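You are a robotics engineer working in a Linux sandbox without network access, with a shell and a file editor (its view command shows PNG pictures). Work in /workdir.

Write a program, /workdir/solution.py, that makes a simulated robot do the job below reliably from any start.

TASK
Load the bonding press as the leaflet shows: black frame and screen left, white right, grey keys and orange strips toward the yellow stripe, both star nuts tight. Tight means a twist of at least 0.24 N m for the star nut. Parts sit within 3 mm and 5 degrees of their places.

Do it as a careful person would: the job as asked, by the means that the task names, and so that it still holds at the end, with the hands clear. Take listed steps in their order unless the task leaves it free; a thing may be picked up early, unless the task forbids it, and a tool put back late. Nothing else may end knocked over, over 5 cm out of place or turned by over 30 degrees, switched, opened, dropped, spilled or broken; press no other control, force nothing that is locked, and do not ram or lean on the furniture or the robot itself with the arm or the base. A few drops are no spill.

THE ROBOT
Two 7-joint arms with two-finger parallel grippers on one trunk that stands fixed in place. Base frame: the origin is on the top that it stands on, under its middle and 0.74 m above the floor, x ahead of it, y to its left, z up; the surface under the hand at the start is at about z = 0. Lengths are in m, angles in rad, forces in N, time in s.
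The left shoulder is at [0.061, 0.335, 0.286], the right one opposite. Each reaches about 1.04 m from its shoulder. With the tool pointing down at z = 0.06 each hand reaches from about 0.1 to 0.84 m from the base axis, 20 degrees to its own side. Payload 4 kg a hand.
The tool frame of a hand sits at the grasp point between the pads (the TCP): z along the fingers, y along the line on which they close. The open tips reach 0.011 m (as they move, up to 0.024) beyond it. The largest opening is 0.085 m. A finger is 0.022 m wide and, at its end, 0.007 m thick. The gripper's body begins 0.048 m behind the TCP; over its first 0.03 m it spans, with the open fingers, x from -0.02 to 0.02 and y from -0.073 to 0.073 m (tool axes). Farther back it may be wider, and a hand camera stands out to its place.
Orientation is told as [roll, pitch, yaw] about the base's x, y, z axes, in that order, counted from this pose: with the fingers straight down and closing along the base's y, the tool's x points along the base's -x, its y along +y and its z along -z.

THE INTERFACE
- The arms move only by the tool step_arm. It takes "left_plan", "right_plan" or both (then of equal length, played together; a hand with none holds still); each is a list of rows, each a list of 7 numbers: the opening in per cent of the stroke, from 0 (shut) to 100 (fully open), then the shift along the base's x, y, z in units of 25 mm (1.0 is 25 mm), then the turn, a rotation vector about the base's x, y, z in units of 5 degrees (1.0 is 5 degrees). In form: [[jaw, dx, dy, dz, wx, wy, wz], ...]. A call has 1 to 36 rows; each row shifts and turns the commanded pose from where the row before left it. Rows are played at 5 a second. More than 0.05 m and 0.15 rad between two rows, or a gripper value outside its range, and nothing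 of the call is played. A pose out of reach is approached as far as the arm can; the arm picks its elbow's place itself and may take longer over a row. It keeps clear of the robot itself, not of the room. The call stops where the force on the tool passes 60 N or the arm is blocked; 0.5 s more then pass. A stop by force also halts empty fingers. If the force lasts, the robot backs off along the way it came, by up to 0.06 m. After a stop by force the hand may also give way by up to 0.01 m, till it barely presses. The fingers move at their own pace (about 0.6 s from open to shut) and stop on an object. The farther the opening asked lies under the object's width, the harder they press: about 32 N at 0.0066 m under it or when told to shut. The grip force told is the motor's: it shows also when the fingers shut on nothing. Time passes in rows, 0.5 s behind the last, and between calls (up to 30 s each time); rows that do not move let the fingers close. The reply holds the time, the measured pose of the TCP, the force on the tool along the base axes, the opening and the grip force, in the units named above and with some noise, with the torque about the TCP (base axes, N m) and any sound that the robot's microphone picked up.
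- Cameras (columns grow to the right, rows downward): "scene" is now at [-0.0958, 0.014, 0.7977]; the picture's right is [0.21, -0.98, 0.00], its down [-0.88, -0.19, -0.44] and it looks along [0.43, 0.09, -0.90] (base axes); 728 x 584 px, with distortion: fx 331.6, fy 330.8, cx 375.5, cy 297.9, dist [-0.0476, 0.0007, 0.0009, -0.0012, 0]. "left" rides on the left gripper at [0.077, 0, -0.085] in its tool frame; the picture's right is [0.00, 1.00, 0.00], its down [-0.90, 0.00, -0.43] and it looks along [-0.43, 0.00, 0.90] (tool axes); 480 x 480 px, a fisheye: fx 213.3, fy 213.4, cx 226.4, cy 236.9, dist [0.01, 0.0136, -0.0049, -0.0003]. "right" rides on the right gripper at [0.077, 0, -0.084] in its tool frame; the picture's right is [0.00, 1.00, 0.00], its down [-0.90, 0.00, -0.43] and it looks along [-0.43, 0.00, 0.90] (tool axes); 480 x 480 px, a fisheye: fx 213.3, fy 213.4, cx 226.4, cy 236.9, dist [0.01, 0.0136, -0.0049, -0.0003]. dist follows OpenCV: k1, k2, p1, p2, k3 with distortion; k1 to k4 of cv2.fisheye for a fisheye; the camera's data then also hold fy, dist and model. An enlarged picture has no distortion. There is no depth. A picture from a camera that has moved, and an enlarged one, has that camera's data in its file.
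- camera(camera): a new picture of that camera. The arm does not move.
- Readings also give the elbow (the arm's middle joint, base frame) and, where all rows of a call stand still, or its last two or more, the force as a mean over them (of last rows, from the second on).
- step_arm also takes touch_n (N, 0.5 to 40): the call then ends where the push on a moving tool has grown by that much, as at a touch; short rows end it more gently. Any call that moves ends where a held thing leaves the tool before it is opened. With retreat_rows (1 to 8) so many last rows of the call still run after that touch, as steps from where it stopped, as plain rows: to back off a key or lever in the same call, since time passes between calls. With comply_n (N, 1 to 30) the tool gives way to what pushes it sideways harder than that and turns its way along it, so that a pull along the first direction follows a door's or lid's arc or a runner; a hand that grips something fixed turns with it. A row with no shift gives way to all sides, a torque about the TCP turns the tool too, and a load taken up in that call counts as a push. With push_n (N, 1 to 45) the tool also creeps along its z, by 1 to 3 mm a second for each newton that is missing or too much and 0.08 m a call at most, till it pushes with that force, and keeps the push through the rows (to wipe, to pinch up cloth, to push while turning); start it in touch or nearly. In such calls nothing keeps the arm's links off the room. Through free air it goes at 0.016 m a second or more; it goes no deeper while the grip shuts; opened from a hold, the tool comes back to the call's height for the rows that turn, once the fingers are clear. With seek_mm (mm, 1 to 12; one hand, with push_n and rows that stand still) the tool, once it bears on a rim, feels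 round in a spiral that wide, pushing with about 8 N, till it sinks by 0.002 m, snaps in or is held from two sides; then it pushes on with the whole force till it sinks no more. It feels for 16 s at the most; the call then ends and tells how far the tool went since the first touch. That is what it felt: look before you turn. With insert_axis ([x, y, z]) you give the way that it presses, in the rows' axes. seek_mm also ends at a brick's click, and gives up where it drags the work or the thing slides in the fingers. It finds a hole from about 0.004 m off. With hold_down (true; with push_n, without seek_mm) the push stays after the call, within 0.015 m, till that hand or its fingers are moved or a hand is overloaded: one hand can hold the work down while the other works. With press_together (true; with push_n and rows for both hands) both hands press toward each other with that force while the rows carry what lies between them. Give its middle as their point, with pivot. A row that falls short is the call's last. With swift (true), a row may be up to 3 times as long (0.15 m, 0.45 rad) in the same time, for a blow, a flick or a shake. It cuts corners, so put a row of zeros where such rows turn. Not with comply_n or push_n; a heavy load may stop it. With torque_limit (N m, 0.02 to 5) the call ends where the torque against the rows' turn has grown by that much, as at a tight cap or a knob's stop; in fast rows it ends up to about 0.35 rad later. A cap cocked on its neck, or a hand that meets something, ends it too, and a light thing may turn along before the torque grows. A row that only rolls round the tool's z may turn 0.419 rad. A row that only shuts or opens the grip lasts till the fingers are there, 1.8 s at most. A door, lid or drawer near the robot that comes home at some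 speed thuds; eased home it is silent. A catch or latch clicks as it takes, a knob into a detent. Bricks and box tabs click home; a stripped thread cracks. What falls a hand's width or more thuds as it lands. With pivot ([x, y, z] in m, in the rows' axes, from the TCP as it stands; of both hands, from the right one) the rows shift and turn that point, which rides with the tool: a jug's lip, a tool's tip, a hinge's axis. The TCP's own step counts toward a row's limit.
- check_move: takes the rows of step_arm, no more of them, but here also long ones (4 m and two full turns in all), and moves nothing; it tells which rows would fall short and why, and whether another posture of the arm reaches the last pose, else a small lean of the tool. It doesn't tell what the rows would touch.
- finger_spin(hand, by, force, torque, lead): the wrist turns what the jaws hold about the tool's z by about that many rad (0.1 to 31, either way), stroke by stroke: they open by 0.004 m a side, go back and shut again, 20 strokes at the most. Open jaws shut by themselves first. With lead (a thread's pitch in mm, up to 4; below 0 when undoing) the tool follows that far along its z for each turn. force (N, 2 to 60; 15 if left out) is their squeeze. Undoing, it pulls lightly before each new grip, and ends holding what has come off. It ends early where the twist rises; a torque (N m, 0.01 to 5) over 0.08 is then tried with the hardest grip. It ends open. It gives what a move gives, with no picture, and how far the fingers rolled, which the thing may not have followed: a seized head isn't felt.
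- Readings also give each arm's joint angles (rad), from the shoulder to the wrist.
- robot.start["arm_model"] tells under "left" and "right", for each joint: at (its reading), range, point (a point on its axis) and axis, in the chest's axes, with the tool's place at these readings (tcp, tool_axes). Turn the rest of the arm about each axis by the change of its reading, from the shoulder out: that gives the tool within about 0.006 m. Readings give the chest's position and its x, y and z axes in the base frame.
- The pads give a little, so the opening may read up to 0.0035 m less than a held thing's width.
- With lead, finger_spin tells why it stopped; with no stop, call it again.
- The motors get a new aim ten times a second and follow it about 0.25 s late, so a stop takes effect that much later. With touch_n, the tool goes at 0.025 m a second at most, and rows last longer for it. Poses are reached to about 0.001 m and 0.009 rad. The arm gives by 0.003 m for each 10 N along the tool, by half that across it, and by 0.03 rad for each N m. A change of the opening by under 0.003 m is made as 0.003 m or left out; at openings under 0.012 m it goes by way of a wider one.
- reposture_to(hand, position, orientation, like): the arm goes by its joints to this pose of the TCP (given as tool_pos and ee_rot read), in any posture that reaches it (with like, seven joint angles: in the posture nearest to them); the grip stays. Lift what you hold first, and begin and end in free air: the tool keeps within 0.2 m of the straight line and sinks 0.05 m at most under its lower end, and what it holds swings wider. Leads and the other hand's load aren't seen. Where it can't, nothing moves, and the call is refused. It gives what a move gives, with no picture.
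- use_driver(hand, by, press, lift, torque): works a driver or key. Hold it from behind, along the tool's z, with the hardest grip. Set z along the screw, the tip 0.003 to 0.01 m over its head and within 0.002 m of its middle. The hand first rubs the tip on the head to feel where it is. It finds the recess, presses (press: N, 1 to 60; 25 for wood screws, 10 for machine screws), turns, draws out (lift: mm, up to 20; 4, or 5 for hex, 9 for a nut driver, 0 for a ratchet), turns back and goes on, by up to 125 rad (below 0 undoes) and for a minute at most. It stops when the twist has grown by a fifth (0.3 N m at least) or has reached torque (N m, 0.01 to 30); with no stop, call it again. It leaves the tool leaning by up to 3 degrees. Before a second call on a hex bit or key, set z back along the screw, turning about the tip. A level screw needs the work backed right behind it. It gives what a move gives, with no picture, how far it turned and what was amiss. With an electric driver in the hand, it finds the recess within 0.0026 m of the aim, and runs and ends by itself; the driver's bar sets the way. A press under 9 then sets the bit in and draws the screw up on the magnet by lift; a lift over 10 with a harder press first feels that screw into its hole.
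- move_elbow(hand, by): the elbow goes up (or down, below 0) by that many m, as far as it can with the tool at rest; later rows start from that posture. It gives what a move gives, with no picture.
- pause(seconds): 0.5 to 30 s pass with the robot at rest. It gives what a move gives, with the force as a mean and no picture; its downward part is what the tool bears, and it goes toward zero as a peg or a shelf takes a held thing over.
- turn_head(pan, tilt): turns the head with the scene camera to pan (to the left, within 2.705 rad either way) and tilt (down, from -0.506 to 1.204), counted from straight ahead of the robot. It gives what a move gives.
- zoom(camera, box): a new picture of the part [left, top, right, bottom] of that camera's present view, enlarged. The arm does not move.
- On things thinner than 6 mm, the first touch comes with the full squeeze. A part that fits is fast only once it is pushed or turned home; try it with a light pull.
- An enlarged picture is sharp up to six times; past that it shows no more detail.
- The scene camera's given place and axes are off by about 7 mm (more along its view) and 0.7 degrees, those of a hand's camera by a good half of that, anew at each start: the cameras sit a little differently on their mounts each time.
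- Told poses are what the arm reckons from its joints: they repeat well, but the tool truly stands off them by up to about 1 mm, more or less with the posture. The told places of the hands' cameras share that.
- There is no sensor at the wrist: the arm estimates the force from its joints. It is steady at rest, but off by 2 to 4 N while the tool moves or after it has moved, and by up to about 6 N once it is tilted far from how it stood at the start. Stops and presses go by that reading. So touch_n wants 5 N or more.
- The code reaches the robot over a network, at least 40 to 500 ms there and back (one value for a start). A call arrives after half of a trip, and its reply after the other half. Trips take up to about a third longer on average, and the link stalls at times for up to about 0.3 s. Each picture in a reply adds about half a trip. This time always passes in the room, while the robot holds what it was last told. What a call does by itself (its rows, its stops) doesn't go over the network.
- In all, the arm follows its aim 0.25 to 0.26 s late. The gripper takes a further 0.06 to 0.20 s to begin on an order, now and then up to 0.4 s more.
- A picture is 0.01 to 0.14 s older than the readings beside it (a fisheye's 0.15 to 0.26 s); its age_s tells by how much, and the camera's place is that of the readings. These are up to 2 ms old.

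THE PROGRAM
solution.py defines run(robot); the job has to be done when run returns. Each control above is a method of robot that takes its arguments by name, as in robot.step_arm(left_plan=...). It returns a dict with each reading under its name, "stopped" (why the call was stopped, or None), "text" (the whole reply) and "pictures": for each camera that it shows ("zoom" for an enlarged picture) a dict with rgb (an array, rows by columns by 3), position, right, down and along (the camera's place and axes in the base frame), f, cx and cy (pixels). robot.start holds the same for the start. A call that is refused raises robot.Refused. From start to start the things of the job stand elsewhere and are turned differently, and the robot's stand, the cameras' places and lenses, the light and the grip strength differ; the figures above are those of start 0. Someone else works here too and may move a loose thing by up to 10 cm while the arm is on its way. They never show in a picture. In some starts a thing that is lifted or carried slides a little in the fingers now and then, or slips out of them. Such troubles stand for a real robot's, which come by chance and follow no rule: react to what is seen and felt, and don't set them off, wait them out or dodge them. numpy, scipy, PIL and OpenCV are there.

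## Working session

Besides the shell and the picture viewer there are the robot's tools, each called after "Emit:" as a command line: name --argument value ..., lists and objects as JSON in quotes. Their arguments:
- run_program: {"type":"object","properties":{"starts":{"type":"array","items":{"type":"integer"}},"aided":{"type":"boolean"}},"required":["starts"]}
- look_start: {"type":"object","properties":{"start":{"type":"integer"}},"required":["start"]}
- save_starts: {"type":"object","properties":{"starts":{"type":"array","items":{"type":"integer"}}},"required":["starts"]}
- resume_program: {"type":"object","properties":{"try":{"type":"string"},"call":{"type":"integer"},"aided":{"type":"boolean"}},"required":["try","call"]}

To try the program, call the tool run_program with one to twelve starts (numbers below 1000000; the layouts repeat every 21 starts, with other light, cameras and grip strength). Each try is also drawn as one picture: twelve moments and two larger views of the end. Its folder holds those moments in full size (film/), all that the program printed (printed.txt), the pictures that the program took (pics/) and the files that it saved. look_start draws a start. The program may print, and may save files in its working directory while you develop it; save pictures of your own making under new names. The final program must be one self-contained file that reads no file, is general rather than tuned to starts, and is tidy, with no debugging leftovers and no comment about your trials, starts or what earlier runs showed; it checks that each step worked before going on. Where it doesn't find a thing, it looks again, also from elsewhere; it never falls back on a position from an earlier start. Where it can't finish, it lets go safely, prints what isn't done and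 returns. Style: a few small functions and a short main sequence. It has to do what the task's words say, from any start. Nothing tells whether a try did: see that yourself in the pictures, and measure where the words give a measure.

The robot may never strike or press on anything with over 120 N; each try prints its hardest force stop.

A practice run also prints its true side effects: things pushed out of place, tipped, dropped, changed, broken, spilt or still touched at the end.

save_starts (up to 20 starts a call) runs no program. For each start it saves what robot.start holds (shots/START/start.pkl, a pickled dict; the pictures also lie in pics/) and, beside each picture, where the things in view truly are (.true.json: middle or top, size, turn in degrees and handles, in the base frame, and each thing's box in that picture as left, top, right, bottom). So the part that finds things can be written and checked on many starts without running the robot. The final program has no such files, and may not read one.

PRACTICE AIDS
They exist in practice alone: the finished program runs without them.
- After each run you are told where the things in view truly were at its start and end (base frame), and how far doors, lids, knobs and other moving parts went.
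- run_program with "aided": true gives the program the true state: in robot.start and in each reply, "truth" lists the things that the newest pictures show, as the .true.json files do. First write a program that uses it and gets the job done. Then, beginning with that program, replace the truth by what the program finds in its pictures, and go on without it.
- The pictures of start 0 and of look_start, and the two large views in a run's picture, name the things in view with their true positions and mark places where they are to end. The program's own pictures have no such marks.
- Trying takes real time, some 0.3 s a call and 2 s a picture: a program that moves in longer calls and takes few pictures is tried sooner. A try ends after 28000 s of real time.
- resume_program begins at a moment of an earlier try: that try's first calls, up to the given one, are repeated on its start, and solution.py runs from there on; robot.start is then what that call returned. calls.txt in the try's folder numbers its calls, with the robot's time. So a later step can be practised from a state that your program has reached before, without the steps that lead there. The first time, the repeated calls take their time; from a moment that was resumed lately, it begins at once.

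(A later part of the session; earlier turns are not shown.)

Emit:
run_program --starts '[21,22,24,25,28,30,31,36,37,38,39,40]' --aided true

```text
start 21: the program ran to its end; ended at 1338 s after 605 calls; force stops 0; side effects: none; picture: runs/036_start21/film.png
truly, at the start (base frame, m): alignment mould middle [0.073, 0.583, 0.014], turned 100.0 degrees; black phone frame middle [0.237, 0.364, 0.017], turned -95.0 degrees; black front screen middle [0.39, 0.445, 0.016], turned 85.0 degrees; silicone pad middle [0.218, -0.08, 0.017], turned -102.0 degrees; pressure block middle [0.385, -0.071, 0.01], turned -94.0 degrees; alignment mould middle [0.236, -0.382, 0.014], turned -115.0 degrees; white phone frame middle [0.245, 0.458, 0.017], turned 85.0 degrees; white front screen middle [0.382, 0.352, 0.016], turned -95.0 degrees; silicone pad middle [0.198, -0.171, 0.017], turned -102.0 degrees; pressure block middle [0.393, -0.174, 0.01], turned -106.0 degrees; bridge bar middle [0.417, 0.146, 0.006], turned -85.0 degrees; star nut middle [0.338, 0.559, 0.01], turned 124.0 degrees; star nut middle [0.329, -0.259, 0.01], turned 152.0 degrees; press leaflet middle [0.573, 0.162, 0.133], turned -92.0 degrees; ribbed screen rest middle [0.31, 0.405, 0.007], turned -95.0 degrees; sealed ampelvo carton middle [0.611, 0.46, 0.051], turned -92.0 degrees
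truly, at the end (base frame, m): alignment mould middle [0.258, 0.202, 0.03], turned 90.0 degrees; black phone frame middle [0.258, 0.202, 0.027], turned -90.0 degrees; black front screen middle [0.258, 0.202, 0.031], turned -90.0 degrees; silicone pad middle [0.258, 0.202, 0.035], turned -90.0 degrees; pressure block middle [0.259, 0.202, 0.047], turned -90.0 degrees; alignment mould middle [0.258, 0.098, 0.03], turned -90.0 degrees; white phone frame middle [0.258, 0.098, 0.027], turned -90.0 degrees; white front screen middle [0.258, 0.098, 0.031], turned -90.0 degrees; silicone pad middle [0.259, 0.097, 0.035], turned -90.0 degrees; pressure block middle [0.259, 0.098, 0.048], turned -90.0 degrees; bridge bar middle [0.258, 0.149, 0.064], turned -90.0 degrees; star nut middle [0.258, 0.272, 0.08], turned 58.0 degrees; star nut middle [0.258, 0.028, 0.08], turned 175.0 degrees; ribbed screen rest middle [0.31, 0.405, 0.007], turned -95.0 degrees; ribbed mat rest middle [0.208, -0.126, 0.007], turned -102.0 degrees; sealed cragfil carton middle [0.617, -0.285, 0.052], turned -93.0 degrees
284, 0.1061] [1.536, 0.574, 0.686, 1.946, -0.511, 0.798, -2.998] [0.21, -0.28, -0.09] None
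   SPIN [1311.5, 588] 10.542 7 [0.2576, 0.0281, 0.1051] [1.021, 0.508, -0.047, 1.929, 0.019, 0.702, -0.894] [0.21, -0.04, 0.0] the twist at the wrist rose to the torque asked for
      jaws 0: width 35.3 squeeze 30.1 z 105.1 F [-2.1, -3.0, 1.6] tq before -0.08
      jaws 48: width 48.0 squeeze 0.1 z 104.9 F [-0.7, -0.5, -1.1] tq before 0.53
 [596] resists -> True q=0.79/10 #150 truth [258  28  80] 175.0 t0 [25.9, 25.9, 25.9, 25.9, 25.1, 25.1, 25.1, 25.1]
      jaws 42: width 42.0 squeeze 0.1 z 104.9 F [-0.6, -0.5, -1.0] tq before 0.1
 [601] look_at <nut [258.1   28.05  70.13  85.06  -0.    -0.01]> -> view q=0.90/1 #151 truth [258  28  80] 175.0 t0
 [603] sight -> [259.03 150.7   -0.11  -0.23  -0.     0.  ] q=0.85/1 #151
 [603] inspect -> seated truth [258  28  80] 175.0 t0 lies [-0.44 -0.25  0.25 25.29 -0.01 -0.  ]
The press is loaded and both nuts are tight.
END [1337.6, 605] real 701 s cpu 45

start 22: the program ran to its end; ended at 1538 s after 811 calls; force stops 0; side effects: none; picture: runs/036_start22/film.png
truly, at the start (base frame, m): alignment mould middle [0.201, 0.632, 0.014], turned -123.0 degrees; black phone frame middle [0.19, 0.382, 0.017], turned -85.0 degrees; black front screen middle [0.327, 0.489, 0.016], turned 95.0 degrees; silicone pad middle [0.176, -0.038, 0.017], turned -86.0 degrees; pressure block middle [0.355, -0.056, 0.01], turned -102.0 degrees; alignment mould middle [0.222, -0.328, 0.014], turned -114.0 degrees; white phone frame middle [0.181, 0.476, 0.017], turned 95.0 degrees; white front screen middle [0.335, 0.395, 0.016], turned -85.0 degrees; silicone pad middle [0.183, -0.131, 0.017], turned -86.0 degrees; pressure block middle [0.373, -0.182, 0.01], turned -100.0 degrees; bridge bar middle [0.363, 0.168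, 0.006], turned -92.0 degrees; star nut middle [0.453, 0.5, 0.01], turned -30.0 degrees; star nut middle [0.48, -0.158, 0.01], turned -73.0 degrees; press leaflet middle [0.583, 0.128, 0.133], turned -90.0 degrees; sealed ampelvo carton middle [0.619, 0.59, 0.051], turned -88.0 degrees; sealed ampelvo carton middle [0.615, 0.715, 0.051], turned -90.0 degrees
truly, at the end (base frame, m): alignment mould middle [0.258, 0.202, 0.03], turned 90.0 degrees; black phone frame middle [0.258, 0.202, 0.027], turned -90.0 degrees; black front screen middle [0.258, 0.202, 0.031], turned -90.0 degrees; silicone pad middle [0.259, 0.202, 0.035], turned -90.0 degrees; pressure block middle [0.257, 0.202, 0.048], turned -90.0 degrees; alignment mould middle [0.258, 0.098, 0.03], turned -90.0 degrees; white phone frame middle [0.258, 0.099, 0.027], turned -90.0 degrees; white front screen middle [0.258, 0.098, 0.031], turned -90.0 degrees; silicone pad middle [0.259, 0.098, 0.035], turned -90.0 degrees; pressure block middle [0.259, 0.099, 0.048], turned -90.0 degrees; bridge bar middle [0.258, 0.151, 0.064], turned -90.0 degrees; star nut middle [0.258, 0.272, 0.08], turned -62.0 degrees; star nut middle [0.258, 0.028, 0.08], turned -65.0 degrees; ribbed screen rest middle [0.255, 0.435, 0.007], turned -85.0 degrees; sealed ampelvo carton middle [0.619, 0.59, 0.051], turned -88.0 degrees; sealed cragfil carton middle [0.617, -0.285, 0.052], turned -92.0 degrees
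0.686, -0.738] [-0.06, -0.27, 0.07] the twist at the wrist rose to the torque asked for
      jaws 0: width 34.7 squeeze 34.5 z 104.7 F [-0.7, -0.3, 1.2] tq before 0.05
      jaws 48: width 48.1 squeeze 0.0 z 104.4 F [0.1, -0.5, 0.4] tq before 0.58
      jaws 0: width 35.2 squeeze 34.9 z 104.4 F [-0.2, 0.1, 1.1] tq before 0.09
      jaws 48: width 48.1 squeeze 0.1 z 104.1 F [-0.2, -0.4, 0.2] tq before 0.54
 [802] resists -> True q=0.84/15 #193 truth [258  28  80] -65.0 t0 [34.4, 34.4, 34.4, 34.4, 34.5, 26.2, 26.2, 26.1, 26.1, 25.4, 25.4, 25.4]
      jaws 42: width 42.1 squeeze 0.1 z 104.0 F [-0.2, -0.4, 0.1] tq before 0.05
 [807] look_at <nut [258.33  28.43  69.56  85.44  -0.02  -0.01]> -> view q=0.82/2 #194 truth [258  28  80] -65.0 t0
 [809] sight -> [258.38 151.46   0.24   0.23  -0.     0.01] q=0.78/1 #194
 [809] inspect -> seated truth [258  28  80] -65.0 t0 lies [-0.53 -0.62 -0.66 25.21 -0.01 -0.  ]
The press is loaded and both nuts are tight.
END [1538.5, 811] real 828 s cpu 84

start 24: the program ran to its end; ended at 1419 s after 612 calls; force stops 0; side effects: none; picture: runs/036_start24/film.png
truly, at the start (base frame, m): alignment mould middle [0.341, 0.68, 0.014], turned 84.0 degrees; black phone frame middle [0.234, 0.361, 0.017], turned -81.0 degrees; black front screen middle [0.364, 0.476, 0.016], turned 99.0 degrees; silicone pad middle [0.19, -0.053, 0.017], turned -116.0 degrees; pressure block middle [0.408, -0.293, 0.01], turned -119.0 degrees; alignment mould middle [0.244, -0.351, 0.014], turned 60.0 degrees; white phone frame middle [0.22, 0.454, 0.017], turned 99.0 degrees; white front screen middle [0.379, 0.383, 0.016], turned -81.0 degrees; silicone pad middle [0.15, -0.138, 0.017], turned -116.0 degrees; pressure block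 middle [0.457, -0.145, 0.01], turned -90.0 degrees; bridge bar middle [0.403, 0.137, 0.006], turned -76.0 degrees; star nut middle [0.362, 0.58, 0.01], turned 135.0 degrees; star nut middle [0.428, -0.046, 0.01], turned 99.0 degrees; press leaflet middle [0.564, 0.153, 0.133], turned -89.0 degrees; sealed ampelvo carton middle [0.619, 0.59, 0.051], turned -88.0 degrees; sealed ampelvo carton middle [0.611, 0.46, 0.051], turned -92.0 degrees
truly, at the end (base frame, m): alignment mould middle [0.258, 0.202, 0.03], turned 90.0 degrees; black phone frame middle [0.258, 0.202, 0.027], turned -90.0 degrees; black front screen middle [0.258, 0.201, 0.031], turned -90.0 degrees; silicone pad middle [0.258, 0.202, 0.035], turned -90.0 degrees; pressure block middle [0.258, 0.098, 0.048], turned -90.0 degrees; alignment mould middle [0.258, 0.098, 0.03], turned 90.0 degrees; white phone frame middle [0.258, 0.098, 0.027], turned -90.0 degrees; white front screen middle [0.258, 0.098, 0.031], turned -90.0 degrees; silicone pad middle [0.259, 0.097, 0.035], turned -90.0 degrees; pressure block middle [0.259, 0.202, 0.048], turned -90.0 degrees; bridge bar middle [0.259, 0.151, 0.064], turned -90.0 degrees; star nut middle [0.258, 0.272, 0.08], turned 53.0 degrees; star nut middle [0.258, 0.028, 0.08], turned 114.0 degrees; ribbed screen rest middle [0.296, 0.418, 0.007], turned -81.0 degrees; sealed cragfil carton middle [0.617, -0.285, 0.052], turned -93.0 degrees; sealed ampelvo carton middle [0.619, 0.59, 0.051], turned -88.0 degrees
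2582, 0.0281, 0.1062] [1.564, 0.578, 0.702, 1.944, -0.492, 0.794, -3.032] [0.15, 0.21, -0.03] None
   SPIN [1392.4, 595] 10.542 6 [0.258, 0.0281, 0.1041] [1.056, 0.511, -0.03, 1.925, 0.056, 0.705, -0.913] [0.23, 0.35, 0.16] the twist at the wrist rose to the torque asked for
      jaws 0: width 35.2 squeeze 40.6 z 104.6 F [1.9, 2.2, -0.3] tq before 0.03
      jaws 48: width 48.0 squeeze 0.0 z 104.3 F [2.6, 0.6, -0.9] tq before 0.53
 [603] resists -> True q=0.73/10 #151 truth [258  28  80] 114.0 t0 [28.0, 28.0, 28.0, 28.1, 24.0, 24.0, 24.0, 24.0]
      jaws 42: width 42.0 squeeze 0.0 z 104.3 F [2.7, 0.6, -0.9] tq before 0.0
 [608] look_at <nut [258.08  28.46  70.44  83.99   0.01  -0.01]> -> view q=0.77/2 #152 truth [258  28  80] 114.0 t0
 [610] sight -> [258.32 150.59  -0.41   0.08  -0.    -0.01] q=0.83/1 #152
 [610] inspect -> seated truth [258  28  80] 114.0 t0 lies [-0.41  0.26  0.84 23.91 -0.01 -0.01]
The press is loaded and both nuts are tight.
END [1419.0, 612] real 735 s cpu 48

start 25: the program ran to its end; ended at 1335 s after 612 calls; force stops 0; side effects: none; picture: runs/036_start25/film.png
truly, at the start (base frame, m): alignment mould middle [0.426, 0.444, 0.014], turned 82.0 degrees; black phone frame middle [0.253, 0.155, 0.017], turned -87.0 degrees; black front screen middle [0.394, 0.257, 0.016], turned 93.0 degrees; silicone pad middle [0.229, -0.283, 0.017], turned -83.0 degrees; pressure block middle [0.399, -0.261, 0.01], turned -86.0 degrees; alignment mould middle [0.277, -0.532, 0.014], turned 71.0 degrees; white phone frame middle [0.248, 0.249, 0.017], turned 93.0 degrees; white front screen middle [0.399, 0.163, 0.016], turned -87.0 degrees; silicone pad middle [0.241, -0.376, 0.017], turned -83.0 degrees; pressure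 block middle [0.405, -0.371, 0.01], turned -126.0 degrees; bridge bar middle [0.411, -0.063, 0.006], turned -80.0 degrees; star nut middle [0.3, 0.352, 0.01], turned 163.0 degrees; star nut middle [0.464, -0.518, 0.01], turned 175.0 degrees; press leaflet middle [0.598, -0.028, 0.133], turned -85.0 degrees; sealed ampelvo carton middle [0.611, 0.26, 0.051], turned -92.0 degrees; sealed cragfil carton middle [0.617, -0.485, 0.052], turned -93.0 degrees
truly, at the end (base frame, m): alignment mould middle [0.258, 0.002, 0.03], turned 90.0 degrees; black phone frame middle [0.258, 0.002, 0.027], turned -90.0 degrees; black front screen middle [0.258, 0.002, 0.031], turned -90.0 degrees; silicone pad middle [0.259, 0.002, 0.035], turned -90.0 degrees; pressure block middle [0.259, 0.002, 0.048], turned -90.0 degrees; alignment mould middle [0.258, -0.102, 0.03], turned 90.0 degrees; white phone frame middle [0.259, -0.102, 0.027], turned -90.0 degrees; white front screen middle [0.259, -0.102, 0.031], turned -90.0 degrees; silicone pad middle [0.259, -0.101, 0.035], turned -90.0 degrees; pressure block middle [0.259, -0.101, 0.048], turned -90.0 degrees; bridge bar middle [0.257, -0.05, 0.064], turned -90.0 degrees; star nut middle [0.258, 0.072, 0.08], turned 2.0 degrees; star nut middle [0.258, -0.172, 0.08], turned -180.0 degrees; ribbed mat rest middle [0.235, -0.33, 0.007], turned -83.0 degrees; ribbed screen rest middle [0.321, 0.206, 0.007], turned -87.0 degrees; sealed cragfil carton middle [0.617, -0.485, 0.052], turned -93.0 degrees
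1043] [1.658, 1.066, 1.854, 2.428, -1.031, 1.37, -3.058] [-0.15, -0.04, -0.06] None
   SPIN [1304.6, 594] 9.425 6 [0.2587, -0.1721, 0.1028] [1.518, 0.419, 1.114, 2.421, -0.654, 0.641, -0.726] [-0.35, 0.15, 0.02] the twist at the wrist rose to the torque asked for
      jaws 0: width 34.3 squeeze 28.0 z 102.8 F [-1.4, -0.7, -0.1] tq before -0.02
      jaws 48: width 47.5 squeeze 0.0 z 103.0 F [-0.3, 0.6, -0.2] tq before 0.12
 [602] resists -> True q=0.82/10 #150 truth [ 258 -172   80] -180.0 t0 [30.7, 30.7, 30.3, 30.3, 30.3]
      jaws 42: width 41.6 squeeze 0.0 z 103.0 F [-0.2, 0.6, -0.5] tq before 0.07
 [607] look_at <nut [ 258.   -172.31   70.39  150.13    0.02   -0.02]> -> view q=0.76/2 #151 truth [ 258 -172   80] -180.0 t0
 [609] sight -> [258.14 -49.93   1.11   0.06   0.01  -0.02] q=0.76/1 #151
 [609] inspect -> seated truth [ 258 -172   80] -180.0 t0 lies [ -0.26  -0.    -0.76 -29.93  -0.02   0.04]
The press is loaded and both nuts are tight.
END [1335.0, 612] real 703 s cpu 43

start 28: the program ran to its end; ended at 1650 s after 833 calls; force stops 0; side effects: none; picture: runs/036_start28/film.png
truly, at the start (base frame, m): alignment mould middle [0.225, 0.313, 0.014], turned 82.0 degrees; black phone frame middle [0.152, 0.044, 0.017], turned -85.0 degrees; black front screen middle [0.29, 0.149, 0.016], turned 95.0 degrees; silicone pad middle [0.203, -0.374, 0.017], turned -85.0 degrees; pressure block middle [0.36, -0.351, 0.01], turned 100.0 degrees; alignment mould middle [0.183, -0.623, 0.014], turned 60.0 degrees; white phone frame middle [0.145, 0.138, 0.017], turned 95.0 degrees; white front screen middle [0.298, 0.055, 0.016], turned -85.0 degrees; silicone pad middle [0.212, -0.467, 0.017], turned -85.0 degrees; pressure block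 middle [0.457, -0.468, 0.01], turned -87.0 degrees; bridge bar middle [0.418, -0.159, 0.006], turned -104.0 degrees; star nut middle [0.366, 0.298, 0.01], turned -114.0 degrees; star nut middle [0.399, -0.598, 0.01], turned 140.0 degrees; press leaflet middle [0.596, -0.147, 0.133], turned -86.0 degrees; sealed cragfil carton middle [0.621, -0.455, 0.052], turned -89.0 degrees; sealed cragfil carton middle [0.617, -0.585, 0.052], turned -93.0 degrees
truly, at the end (base frame, m): alignment mould middle [0.258, -0.098, 0.03], turned 90.0 degrees; black phone frame middle [0.258, -0.097, 0.027], turned -90.0 degrees; black front screen middle [0.258, -0.097, 0.031], turned -90.0 degrees; silicone pad middle [0.259, -0.097, 0.035], turned -90.0 degrees; pressure block middle [0.259, -0.098, 0.048], turned 90.0 degrees; alignment mould middle [0.258, -0.202, 0.03], turned 90.0 degrees; white phone frame middle [0.259, -0.202, 0.027], turned -90.0 degrees; white front screen middle [0.259, -0.202, 0.031], turned -90.0 degrees; silicone pad middle [0.259, -0.202, 0.035], turned -90.0 degrees; pressure block middle [0.258, -0.201, 0.048], turned 90.0 degrees; bridge bar middle [0.258, -0.151, 0.064], turned -90.0 degrees; star nut middle [0.258, -0.028, 0.08], turned 118.0 degrees; star nut middle [0.258, -0.272, 0.08], turned 117.0 degrees; ribbed mat rest middle [0.208, -0.42, 0.007], turned -85.0 degrees; ribbed screen rest middle [0.218, 0.096, 0.007], turned -85.0 degrees; sealed cragfil carton middle [0.617, -0.585, 0.052], turned -93.0 degrees
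0.1038] [0.949, 1.058, -0.782, 1.026, 0.702, 1.271, 2.73] [0.12, 0.02, 0.16] None
   SPIN [1622.6, 816] 11.886 6 [0.2586, -0.2719, 0.1023] [1.052, 1.0, -0.497, 1.011, 0.449, 1.216, 1.403] [0.14, -0.03, 0.09] the twist at the wrist rose to the torque asked for
      jaws 0: width 35.2 squeeze 32.7 z 102.8 F [-0.1, 0.3, 4.5] tq before 0.12
      jaws 48: width 48.0 squeeze 0.0 z 102.5 F [0.9, -1.1, 0.3] tq before 0.44
 [824] resists -> True q=0.77/10 #205 truth [ 258 -272   80] 117.0 t0 [28.4, 28.4, 28.4, 28.4, 27.6, 27.6, 27.6]
      jaws 42: width 42.0 squeeze 0.1 z 102.4 F [0.8, -1.0, 0.4] tq before 0.12
 [829] look_at <nut [ 258.2  -271.55   70.32   87.59    0.02    0.01]> -> view q=0.80/2 #206 truth [ 258 -272   80] 117.0 t0
 [831] sight -> [ 257.67 -149.55    0.65    0.04   -0.     -0.01] q=0.79/1 #206
 [831] inspect -> seated truth [ 258 -272   80] 117.0 t0 lies [ 0.43  0.4  -0.34 27.55  0.01 -0.  ]
The press is loaded and both nuts are tight.
END [1649.5, 833] real 848 s cpu 75

start 30: the program ran to its end; ended at 1242 s after 566 calls; force stops 0; side effects: none; picture: runs/036_start30/film.png
truly, at the start (base frame, m): alignment mould middle [0.207, 0.413, 0.014], turned 176.0 degrees; black phone frame middle [0.205, 0.165, 0.017], turned -86.0 degrees; black front screen middle [0.344, 0.268, 0.016], turned 94.0 degrees; silicone pad middle [0.193, -0.278, 0.017], turned -82.0 degrees; pressure block middle [0.407, -0.268, 0.01], turned -97.0 degrees; alignment mould middle [0.228, -0.546, 0.014], turned 165.0 degrees; white phone frame middle [0.199, 0.258, 0.017], turned 94.0 degrees; white front screen middle [0.351, 0.174, 0.016], turned -86.0 degrees; silicone pad middle [0.207, -0.371, 0.017], turned -82.0 degrees; pressure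 block middle [0.368, -0.356, 0.01], turned -96.0 degrees; bridge bar middle [0.415, -0.05, 0.006], turned -91.0 degrees; star nut middle [0.325, 0.367, 0.01], turned 113.0 degrees; star nut middle [0.35, -0.502, 0.01], turned -141.0 degrees; sealed cragfil carton middle [0.617, -0.485, 0.052], turned -92.0 degrees; sealed cragfil carton middle [0.621, -0.355, 0.052], turned -89.0 degrees; sealed cragfil carton middle [0.623, -0.61, 0.052], turned -88.0 degrees
truly, at the end (base frame, m): alignment mould middle [0.258, 0.002, 0.03], turned 90.0 degrees; black phone frame middle [0.258, 0.003, 0.027], turned -90.0 degrees; black front screen middle [0.258, 0.003, 0.031], turned -90.0 degrees; silicone pad middle [0.258, 0.003, 0.035], turned -90.0 degrees; pressure block middle [0.258, 0.002, 0.048], turned -90.0 degrees; alignment mould middle [0.258, -0.102, 0.03], turned -90.0 degrees; white phone frame middle [0.258, -0.102, 0.027], turned -90.0 degrees; white front screen middle [0.258, -0.102, 0.031], turned -90.0 degrees; silicone pad middle [0.259, -0.102, 0.035], turned -90.0 degrees; pressure block middle [0.259, -0.101, 0.048], turned -90.0 degrees; bridge bar middle [0.258, -0.049, 0.064], turned -90.0 degrees; star nut middle [0.258, 0.072, 0.08], turned 2.0 degrees; star nut middle [0.258, -0.172, 0.08], turned -121.0 degrees; ribbed screen rest middle [0.272, 0.216, 0.007], turned -86.0 degrees; ribbed mat rest middle [0.2, -0.324, 0.007], turned -82.0 degrees; sealed cragfil carton middle [0.617, -0.485, 0.052], turned -92.0 degrees
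39] [1.663, 1.086, 1.864, 2.424, -1.031, 1.384, -3.06] [0.31, -0.03, 0.05] None
   SPIN [1212.1, 548] 10.105 6 [0.2578, -0.1714, 0.102] [1.518, 0.41, 1.093, 2.428, -0.644, 0.621, -0.721] [0.03, 0.04, 0.17] the twist at the wrist rose to the torque asked for
      jaws 0: width 34.8 squeeze 24.6 z 102.2 F [0.2, -0.2, 2.1] tq before 0.05
      jaws 48: width 48.0 squeeze 0.0 z 102.3 F [-0.8, 0.0, 0.2] tq before 0.4
 [556] resists -> True q=0.87/10 #141 truth [ 258 -172   80] -121.0 t0 [30.0, 30.0, 30.0, 30.0, 29.4, 29.5, 29.4, 29.4]
      jaws 42: width 42.0 squeeze 0.0 z 102.3 F [-0.8, 0.0, 0.2] tq before 0.16
 [561] look_at <nut [ 257.83 -172.66   70.55   89.35   -0.     -0.01]> -> view q=0.80/2 #142 truth [ 258 -172   80] -121.0 t0
 [563] sight -> [257.64 -50.12   0.59   0.27   0.    -0.  ] q=0.85/1 #142
 [563] inspect -> seated truth [ 258 -172   80] -121.0 t0 lies [-0.39 -0.14 -0.04 29.08 -0.01 -0.  ]
The press is loaded and both nuts are tight.
END [1241.6, 566] real 690 s cpu 47

start 31: the program ran to its end; ended at 1228 s after 604 calls; force stops 0; side effects: none; picture: runs/036_start31/film.png
truly, at the start (base frame, m): alignment mould middle [0.259, 0.528, 0.014], turned -149.0 degrees; black phone frame middle [0.25, 0.275, 0.017], turned -92.0 degrees; black front screen middle [0.4, 0.363, 0.016], turned 88.0 degrees; silicone pad middle [0.206, -0.176, 0.017], turned -85.0 degrees; pressure block middle [0.372, -0.189, 0.01], turned -97.0 degrees; alignment mould middle [0.397, -0.407, 0.014], turned -83.0 degrees; white phone frame middle [0.254, 0.369, 0.017], turned 88.0 degrees; white front screen middle [0.396, 0.269, 0.016], turned -92.0 degrees; silicone pad middle [0.213, -0.27, 0.017], turned -85.0 degrees; pressure block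 middle [0.437, -0.299, 0.01], turned 97.0 degrees; bridge bar middle [0.434, 0.032, 0.006], turned -90.0 degrees; star nut middle [0.463, 0.508, 0.01], turned 87.0 degrees; star nut middle [0.22, -0.452, 0.01], turned -141.0 degrees; sealed cragfil carton middle [0.621, -0.255, 0.052], turned -89.0 degrees; press leaflet middle [0.606, 0.041, 0.133], turned -88.0 degrees; ribbed mat rest middle [0.21, -0.223, 0.007], turned -85.0 degrees
truly, at the end (base frame, m): alignment mould middle [0.258, 0.102, 0.03], turned 90.0 degrees; black phone frame middle [0.258, 0.101, 0.027], turned -90.0 degrees; black front screen middle [0.258, 0.102, 0.031], turned -90.0 degrees; silicone pad middle [0.258, 0.101, 0.035], turned -90.0 degrees; pressure block middle [0.259, 0.102, 0.048], turned -90.0 degrees; alignment mould middle [0.258, -0.002, 0.03], turned -90.0 degrees; white phone frame middle [0.259, -0.002, 0.027], turned -90.0 degrees; white front screen middle [0.258, -0.002, 0.031], turned -90.0 degrees; silicone pad middle [0.259, -0.001, 0.035], turned -90.0 degrees; pressure block middle [0.259, -0.002, 0.048], turned 90.0 degrees; bridge bar middle [0.258, 0.051, 0.064], turned -90.0 degrees; star nut middle [0.258, 0.172, 0.08], turned 2.0 degrees; star nut middle [0.258, -0.072, 0.08], turned -118.0 degrees; ribbed screen rest middle [0.322, 0.319, 0.007], turned -92.0 degrees; ribbed mat rest middle [0.21, -0.223, 0.007], turned -85.0 degrees; sealed cragfil carton middle [0.617, -0.385, 0.052], turned -92.0 degrees
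, 0.1018] [1.6, 0.508, 0.93, 2.21, -0.627, 0.723, -3.042] [0.31, -0.23, 0.2] None
   SPIN [1201.7, 586] 8.029 5 [0.2577, -0.0718, 0.0995] [1.222, 0.405, 0.398, 2.194, -0.271, 0.604, -1.358] [0.16, -0.33, 0.04] the twist at the wrist rose to the torque asked for
      jaws 0: width 35.1 squeeze 22.8 z 99.5 F [-0.3, -0.4, 2.8] tq before 0.01
      jaws 48: width 48.3 squeeze 0.1 z 99.5 F [-0.9, 1.4, 0.9] tq before 0.3
 [594] resists -> True q=0.84/10 #157 truth [258 -72  80] -118.0 t0 [32.5, 32.5, 32.5, 32.5, 31.8, 31.8, 31.8, 31.7, 31.7]
      jaws 42: width 42.1 squeeze 0.0 z 99.5 F [-0.9, 1.2, 0.9] tq before -0.04
 [599] look_at <nut [256.85 -72.23  70.24  91.75   0.01  -0.04]> -> view q=0.94/1 #158 truth [258 -72  80] -118.0 t0
 [601] sight -> [257.13  50.21  -0.08  -0.03  -0.    -0.  ] q=0.85/1 #158
 [601] inspect -> seated truth [258 -72  80] -118.0 t0 lies [ -0.22  -0.05   0.31 -28.22  -0.04   0.01]
The press is loaded and both nuts are tight.
END [1228.4, 604] real 685 s cpu 50

start 36: the program ran to its end; ended at 1212 s after 587 calls; force stops 0; side effects: none; picture: runs/036_start36/film.png
truly, at the start (base frame, m): alignment mould middle [0.212, 0.514, 0.014], turned -102.0 degrees; black phone frame middle [0.23, 0.257, 0.017], turned -87.0 degrees; black front screen middle [0.371, 0.358, 0.016], turned 93.0 degrees; silicone pad middle [0.209, -0.162, 0.017], turned -104.0 degrees; pressure block middle [0.374, -0.174, 0.01], turned -89.0 degrees; alignment mould middle [0.251, -0.404, 0.014], turned -94.0 degrees; white phone frame middle [0.225, 0.35, 0.017], turned 93.0 degrees; white front screen middle [0.376, 0.264, 0.016], turned -87.0 degrees; silicone pad middle [0.186, -0.254, 0.017], turned -104.0 degrees; pressure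 block middle [0.434, -0.295, 0.01], turned -83.0 degrees; bridge bar middle [0.428, 0.037, 0.006], turned -88.0 degrees; star nut middle [0.363, 0.493, 0.01], turned -12.0 degrees; star nut middle [0.41, -0.403, 0.01], turned 71.0 degrees; press leaflet middle [0.574, 0.058, 0.133], turned -92.0 degrees; sealed cragfil carton middle [0.621, -0.255, 0.052], turned -89.0 degrees; ribbed screen rest middle [0.298, 0.307, 0.007], turned -87.0 degrees
truly, at the end (base frame, m): alignment mould middle [0.258, 0.102, 0.03], turned -90.0 degrees; black phone frame middle [0.258, 0.102, 0.027], turned -90.0 degrees; black front screen middle [0.258, 0.102, 0.031], turned -90.0 degrees; silicone pad middle [0.257, 0.101, 0.035], turned -90.0 degrees; pressure block middle [0.258, 0.103, 0.048], turned -90.0 degrees; alignment mould middle [0.258, -0.002, 0.03], turned -90.0 degrees; white phone frame middle [0.258, -0.001, 0.027], turned -90.0 degrees; white front screen middle [0.258, -0.001, 0.031], turned -90.0 degrees; silicone pad middle [0.258, -0.001, 0.035], turned -91.0 degrees; pressure block middle [0.259, -0.002, 0.047], turned -90.0 degrees; bridge bar middle [0.259, 0.051, 0.064], turned -90.0 degrees; star nut middle [0.258, 0.172, 0.08], turned -125.0 degrees; star nut middle [0.258, -0.072, 0.08], turned 115.0 degrees; ribbed screen rest middle [0.298, 0.307, 0.007], turned -87.0 degrees; ribbed mat rest middle [0.198, -0.208, 0.007], turned -104.0 degrees; sealed cragfil carton middle [0.617, -0.385, 0.052], turned -93.0 degrees
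0.0716, 0.1047] [1.703, 0.56, 1.107, 2.229, -0.752, 0.782, -3.061] [0.25, -0.07, -0.06] None
   SPIN [1186.8, 569] 10.088 6 [0.2579, -0.0724, 0.1032] [1.044, 0.374, 0.178, 2.204, -0.136, 0.569, -0.494] [-0.04, 0.0, 0.01] the twist at the wrist rose to the torque asked for
      jaws 0: width 34.5 squeeze 34.1 z 103.4 F [-0.7, 0.0, 1.3] tq before 0.01
      jaws 48: width 48.5 squeeze 0.1 z 103.3 F [-1.5, 0.0, 0.0] tq before 0.33
 [577] resists -> True q=0.67/10 #148 truth [258 -72  80] 115.0 t0 [29.8, 29.8, 29.8, 25.0, 25.1, 25.0, 25.0]
      jaws 42: width 42.5 squeeze 0.1 z 103.2 F [-1.6, -0.1, -0.1] tq before 0.01
 [582] look_at <nut [ 257.93  -72.11   70.35 -154.91   -0.      0.  ]> -> view q=0.90/1 #149 truth [258 -72  80] 115.0 t0
 [584] sight -> [257.79  50.48   0.26   0.2   -0.    -0.  ] q=0.79/1 #149
 [584] inspect -> seated truth [258 -72  80] 115.0 t0 lies [-0.29 -0.18  0.1  24.89  0.   -0.  ]
The press is loaded and both nuts are tight.
END [1211.5, 587] real 679 s cpu 46

start 37: the program ran to its end; ended at 1348 s after 610 calls; force stops 0; side effects: none; picture: runs/036_start37/film.png
truly, at the start (base frame, m): alignment mould middle [0.277, 0.599, 0.014], turned 51.0 degrees; black phone frame middle [0.264, 0.358, 0.017], turned -94.0 degrees; black front screen middle [0.416, 0.442, 0.016], turned 86.0 degrees; silicone pad middle [0.182, -0.075, 0.017], turned -74.0 degrees; pressure block middle [0.366, -0.06, 0.01], turned -91.0 degrees; alignment mould middle [0.185, -0.353, 0.014], turned 176.0 degrees; white phone frame middle [0.27, 0.452, 0.017], turned 86.0 degrees; white front screen middle [0.41, 0.349, 0.016], turned -94.0 degrees; silicone pad middle [0.208, -0.166, 0.017], turned -74.0 degrees; pressure block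 middle [0.372, -0.147, 0.01], turned 104.0 degrees; bridge bar middle [0.396, 0.124, 0.006], turned -74.0 degrees; star nut middle [0.437, 0.587, 0.01], turned -52.0 degrees; star nut middle [0.408, -0.293, 0.01], turned 1.0 degrees; sealed ampelvo carton middle [0.611, 0.46, 0.051], turned -91.0 degrees; ribbed screen rest middle [0.337, 0.4, 0.007], turned -94.0 degrees; press leaflet middle [0.602, 0.163, 0.133], turned -94.0 degrees
truly, at the end (base frame, m): alignment mould middle [0.258, 0.202, 0.03], turned -90.0 degrees; black phone frame middle [0.258, 0.202, 0.027], turned -90.0 degrees; black front screen middle [0.258, 0.202, 0.031], turned -90.0 degrees; silicone pad middle [0.258, 0.202, 0.035], turned -90.0 degrees; pressure block middle [0.258, 0.202, 0.048], turned -90.0 degrees; alignment mould middle [0.258, 0.098, 0.03], turned -90.0 degrees; white phone frame middle [0.258, 0.098, 0.027], turned -90.0 degrees; white front screen middle [0.258, 0.098, 0.031], turned -90.0 degrees; silicone pad middle [0.259, 0.099, 0.035], turned -90.0 degrees; pressure block middle [0.259, 0.099, 0.048], turned 90.0 degrees; bridge bar middle [0.258, 0.151, 0.064], turned -90.0 degrees; star nut middle [0.258, 0.272, 0.08], turned -129.0 degrees; star nut middle [0.258, 0.028, 0.08], turned -13.0 degrees; ribbed screen rest middle [0.337, 0.4, 0.007], turned -94.0 degrees; ribbed mat rest middle [0.195, -0.12, 0.007], turned -74.0 degrees; sealed cragfil carton middle [0.617, -0.285, 0.052], turned -92.0 degrees
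 48: width 47.9 squeeze 0.0 z 100.5 F [-1.4, -0.9, 1.0] tq before 0.51
      jaws 0: width 33.9 squeeze 42.0 z 100.5 F [-1.6, -2.3, 3.0] tq before 0.11
      jaws 48: width 47.9 squeeze 0.0 z 100.3 F [-1.6, 0.6, 0.8] tq before 0.33
      jaws 0: width 34.7 squeeze 41.9 z 100.3 F [-1.5, 0.8, 2.3] tq before -0.11
      jaws 48: width 47.9 squeeze 0.0 z 100.4 F [-0.5, 0.8, 0.7] tq before 0.46
 [600] resists -> True q=0.80/20 #150 truth [258  28  80] -13.0 t0 [34.8, 34.7, 34.7, 34.7, 34.8, 26.9, 26.9, 26.9, 26.9, 17.4, 17.5, 17.5, 16.6, 16.7, 16.7]
      jaws 42: width 42.0 squeeze 0.1 z 101.1 F [-0.5, 0.6, 0.8] tq before 0.03
 [605] look_at <nut [258.16  28.36  70.28  76.74   0.    -0.01]> -> view q=0.83/2 #151 truth [258  28  80] -13.0 t0
 [607] sight -> [259.12 150.67   0.41  -0.27  -0.01  -0.01] q=0.78/1 #151
 [607] inspect -> seated truth [258  28  80] -13.0 t0 lies [-0.37  0.09 -0.13 17.01 -0.    0.  ]
The press is loaded and both nuts are tight.
END [1347.5, 610] real 721 s cpu 53

start 38: the program ran to its end; ended at 1256 s after 639 calls; force stops 0; side effects: none; picture: runs/036_start38/film.png
truly, at the start (base frame, m): alignment mould middle [0.178, 0.583, 0.014], turned -34.0 degrees; black phone frame middle [0.264, 0.35, 0.017], turned -90.0 degrees; black front screen middle [0.41, 0.444, 0.016], turned 90.0 degrees; silicone pad middle [0.211, -0.055, 0.017], turned -99.0 degrees; pressure block middle [0.392, -0.072, 0.01], turned -85.0 degrees; alignment mould middle [0.32, -0.353, 0.014], turned 127.0 degrees; white phone frame middle [0.264, 0.444, 0.017], turned 90.0 degrees; white front screen middle [0.41, 0.35, 0.016], turned -90.0 degrees; silicone pad middle [0.196, -0.147, 0.017], turned -99.0 degrees; pressure block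 middle [0.397, -0.153, 0.01], turned -90.0 degrees; bridge bar middle [0.367, 0.118, 0.006], turned -92.0 degrees; star nut middle [0.298, 0.546, 0.01], turned 147.0 degrees; star nut middle [0.447, -0.235, 0.01], turned -171.0 degrees; sealed ampelvo carton middle [0.611, 0.46, 0.051], turned -92.0 degrees; ribbed screen rest middle [0.334, 0.397, 0.007], turned -90.0 degrees; press leaflet middle [0.614, 0.127, 0.133], turned -91.0 degrees
truly, at the end (base frame, m): alignment mould middle [0.258, 0.202, 0.03], turned -90.0 degrees; black phone frame middle [0.258, 0.202, 0.027], turned -90.0 degrees; black front screen middle [0.258, 0.201, 0.031], turned -90.0 degrees; silicone pad middle [0.259, 0.202, 0.035], turned -91.0 degrees; pressure block middle [0.259, 0.201, 0.048], turned -90.0 degrees; alignment mould middle [0.258, 0.098, 0.03], turned -90.0 degrees; white phone frame middle [0.258, 0.098, 0.027], turned -90.0 degrees; white front screen middle [0.258, 0.098, 0.031], turned -90.0 degrees; silicone pad middle [0.259, 0.098, 0.035], turned -90.0 degrees; pressure block middle [0.259, 0.098, 0.047], turned -90.0 degrees; bridge bar middle [0.258, 0.15, 0.064], turned -90.0 degrees; star nut middle [0.258, 0.272, 0.08], turned 52.0 degrees; star nut middle [0.258, 0.028, 0.08], turned 171.0 degrees; ribbed screen rest middle [0.334, 0.397, 0.007], turned -90.0 degrees; sealed ampelvo carton middle [0.619, 0.59, 0.051], turned -88.0 degrees; ribbed mat rest middle [0.203, -0.101, 0.007], turned -99.0 degrees
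, 0.717, -0.731] [-0.25, 0.36, 0.13] the twist at the wrist rose to the torque asked for
      jaws 0: width 34.7 squeeze 40.3 z 100.9 F [1.5, -1.8, 0.7] tq before 0.15
      jaws 48: width 48.1 squeeze 0.0 z 100.7 F [0.7, 1.5, 1.8] tq before 0.62
      jaws 0: width 35.3 squeeze 41.0 z 100.6 F [0.6, 0.8, 3.6] tq before 0.05
      jaws 48: width 48.1 squeeze 0.0 z 100.5 F [1.9, 0.7, 1.3] tq before 0.5
 [630] resists -> True q=0.75/15 #161 truth [258  28  80] 171.0 t0 [32.9, 32.8, 32.8, 32.8, 32.8, 21.8, 21.8, 20.5, 20.5, 20.5, 20.5, 20.5]
      jaws 42: width 41.6 squeeze 0.1 z 100.4 F [1.9, 0.7, 1.3] tq before -0.08
 [635] look_at <nut [ 257.85   29.3    69.64 -159.28    0.02    0.01]> -> view q=0.84/2 #162 truth [258  28  80] 171.0 t0
 [637] sight -> [258.81 151.78  -0.36  -0.17  -0.     0.  ] q=0.82/1 #162
 [637] inspect -> seated truth [258  28  80] 171.0 t0 lies [-0.6  -0.08  0.01 20.89 -0.01 -0.01]
The press is loaded and both nuts are tight.
END [1256.2, 639] real 699 s cpu 60

start 39: the program ran to its end; ended at 1361 s after 601 calls; force stops 0; side effects: none; picture: runs/036_start39/film.png
truly, at the start (base frame, m): alignment mould middle [0.29, 0.359, 0.014], turned -7.0 degrees; black phone frame middle [0.163, 0.094, 0.017], turned -92.0 degrees; black front screen middle [0.313, 0.182, 0.016], turned 88.0 degrees; silicone pad middle [0.225, -0.358, 0.017], turned -108.0 degrees; pressure block middle [0.388, -0.344, 0.01], turned 86.0 degrees; alignment mould middle [0.278, -0.64, 0.014], turned 37.0 degrees; white phone frame middle [0.167, 0.188, 0.017], turned 88.0 degrees; white front screen middle [0.309, 0.088, 0.016], turned -92.0 degrees; silicone pad middle [0.196, -0.447, 0.017], turned -108.0 degrees; pressure block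 middle [0.417, -0.479, 0.01], turned -179.0 degrees; bridge bar middle [0.385, -0.127, 0.006], turned -82.0 degrees; star nut middle [0.431, 0.179, 0.01], turned 154.0 degrees; star nut middle [0.469, -0.616, 0.01], turned 97.0 degrees; press leaflet middle [0.598, -0.142, 0.133], turned -90.0 degrees; sealed cragfil carton middle [0.621, -0.455, 0.052], turned -89.0 degrees; sealed cragfil carton middle [0.617, -0.585, 0.052], turned -93.0 degrees
truly, at the end (base frame, m): alignment mould middle [0.258, -0.098, 0.03], turned -90.0 degrees; black phone frame middle [0.258, -0.098, 0.027], turned -90.0 degrees; black front screen middle [0.258, -0.098, 0.031], turned -90.0 degrees; silicone pad middle [0.258, -0.098, 0.035], turned -90.0 degrees; pressure block middle [0.259, -0.098, 0.048], turned 90.0 degrees; alignment mould middle [0.258, -0.202, 0.03], turned 90.0 degrees; white phone frame middle [0.258, -0.202, 0.027], turned -90.0 degrees; white front screen middle [0.258, -0.202, 0.031], turned -90.0 degrees; silicone pad middle [0.259, -0.202, 0.035], turned -90.0 degrees; pressure block middle [0.258, -0.202, 0.048], turned -90.0 degrees; bridge bar middle [0.258, -0.151, 0.064], turned -90.0 degrees; star nut middle [0.258, -0.028, 0.08], turned 62.0 degrees; star nut middle [0.258, -0.272, 0.08], turned 118.0 degrees; ribbed screen rest middle [0.235, 0.138, 0.007], turned -92.0 degrees; ribbed mat rest middle [0.211, -0.402, 0.007], turned -108.0 degrees; sealed cragfil carton middle [0.617, -0.585, 0.052], turned -93.0 degrees
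33] [0.979, 1.077, -0.756, 0.963, 0.679, 1.33, 2.77] [0.34, 0.11, -0.06] None
   SPIN [1330.2, 584] 8.744 5 [0.2574, -0.2719, 0.1015] [1.077, 1.011, -0.468, 0.977, 0.435, 1.25, 1.408] [0.03, 0.09, 0.04] the twist at the wrist rose to the torque asked for
      jaws 0: width 35.2 squeeze 29.7 z 101.3 F [1.8, -3.6, 0.3] tq before 0.17
      jaws 48: width 48.0 squeeze 0.0 z 101.2 F [1.8, -1.2, -0.3] tq before 0.24
 [592] resists -> True q=0.71/10 #151 truth [ 258 -272   80] 118.0 t0 [28.8, 28.8, 28.8, 28.8, 27.9, 27.9, 27.8]
      jaws 42: width 42.0 squeeze 0.1 z 101.2 F [1.9, -1.2, -0.3] tq before -0.04
 [597] look_at <nut [ 258.05 -271.09   69.36   27.86    0.     -0.  ]> -> view q=0.63/108 #152 truth [ 258 -272   80] 118.0 t0
 [599] sight -> [ 258.28 -149.2     0.29   -0.36    0.     -0.  ] q=0.68/1 #152
 [599] inspect -> seated truth [ 258 -272   80] 118.0 t0 lies [ 0.54  0.51 -0.94 28.23 -0.   -0.  ]
The press is loaded and both nuts are tight.
END [1361.1, 601] real 716 s cpu 62

start 40: the program ran to its end; ended at 1339 s after 629 calls; force stops 0; side effects: none; picture: runs/036_start40/film.png
truly, at the start (base frame, m): alignment mould middle [0.312, 0.442, 0.014], turned 52.0 degrees; black phone frame middle [0.26, 0.161, 0.017], turned -81.0 degrees; black front screen middle [0.39, 0.276, 0.016], turned 99.0 degrees; silicone pad middle [0.248, -0.292, 0.017], turned -88.0 degrees; pressure block middle [0.365, -0.36, 0.01], turned 177.0 degrees; alignment mould middle [0.198, -0.527, 0.014], turned 74.0 degrees; white phone frame middle [0.245, 0.254, 0.017], turned 99.0 degrees; white front screen middle [0.404, 0.183, 0.016], turned -81.0 degrees; silicone pad middle [0.252, -0.386, 0.017], turned -88.0 degrees; pressure block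 middle [0.473, -0.435, 0.01], turned -14.0 degrees; bridge bar middle [0.38, -0.131, 0.006], turned -101.0 degrees; star nut middle [0.458, 0.371, 0.01], turned 130.0 degrees; star nut middle [0.07, -0.193, 0.01], turned 162.0 degrees; press leaflet middle [0.607, -0.034, 0.133], turned -95.0 degrees; sealed ampelvo carton middle [0.611, 0.26, 0.051], turned -91.0 degrees; ribbed screen rest middle [0.322, 0.218, 0.007], turned -81.0 degrees
truly, at the end (base frame, m): alignment mould middle [0.258, 0.002, 0.03], turned -90.0 degrees; black phone frame middle [0.258, 0.002, 0.027], turned -90.0 degrees; black front screen middle [0.258, 0.002, 0.031], turned -90.0 degrees; silicone pad middle [0.258, 0.002, 0.035], turned -90.0 degrees; pressure block middle [0.257, 0.002, 0.048], turned -90.0 degrees; alignment mould middle [0.258, -0.102, 0.03], turned 90.0 degrees; white phone frame middle [0.259, -0.102, 0.027], turned -90.0 degrees; white front screen middle [0.259, -0.102, 0.031], turned -90.0 degrees; silicone pad middle [0.259, -0.101, 0.035], turned -90.0 degrees; pressure block middle [0.259, -0.101, 0.048], turned 90.0 degrees; bridge bar middle [0.258, -0.049, 0.064], turned -90.0 degrees; star nut middle [0.258, 0.072, 0.08], turned 61.0 degrees; star nut middle [0.258, -0.172, 0.08], turned -180.0 degrees; ribbed mat rest middle [0.25, -0.339, 0.007], turned -88.0 degrees; ribbed screen rest middle [0.322, 0.218, 0.007], turned -81.0 degrees; sealed cragfil carton middle [0.617, -0.485, 0.052], turned -92.0 degrees
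038] [1.665, 1.054, 1.852, 2.44, -1.038, 1.349, -3.063] [0.1, -0.19, 0.02] None
   SPIN [1305.6, 611] 8.762 5 [0.258, -0.1721, 0.1028] [1.703, 0.843, 1.672, 2.438, -0.995, 1.091, -2.171] [0.17, 0.06, 0.01] the twist at the wrist rose to the torque asked for
      jaws 0: width 34.8 squeeze 33.7 z 102.9 F [1.0, -0.7, 1.4] tq before -0.02
      jaws 48: width 48.4 squeeze 0.0 z 102.9 F [1.1, 0.1, 1.2] tq before 0.56
 [619] resists -> True q=0.76/10 #162 truth [ 258 -172   80] -180.0 t0 [33.9, 33.9, 34.0, 34.0, 30.0, 30.0, 30.0]
      jaws 42: width 42.4 squeeze 0.1 z 102.9 F [1.0, 0.2, 1.3] tq before 0.02
 [624] look_at <nut [ 258.09 -171.5    70.36  149.93    0.02    0.01]> -> view q=0.87/1 #163 truth [ 258 -172   80] -180.0 t0
 [626] sight -> [258.14 -49.39   0.06  -0.23  -0.    -0.01] q=0.73/1 #163
 [626] inspect -> seated truth [ 258 -172   80] -180.0 t0 lies [  0.45   0.27   0.28 -29.84  -0.01  -0.01]
The press is loaded and both nuts are tight.
END [1339.0, 629] real 739 s cpu 68
```

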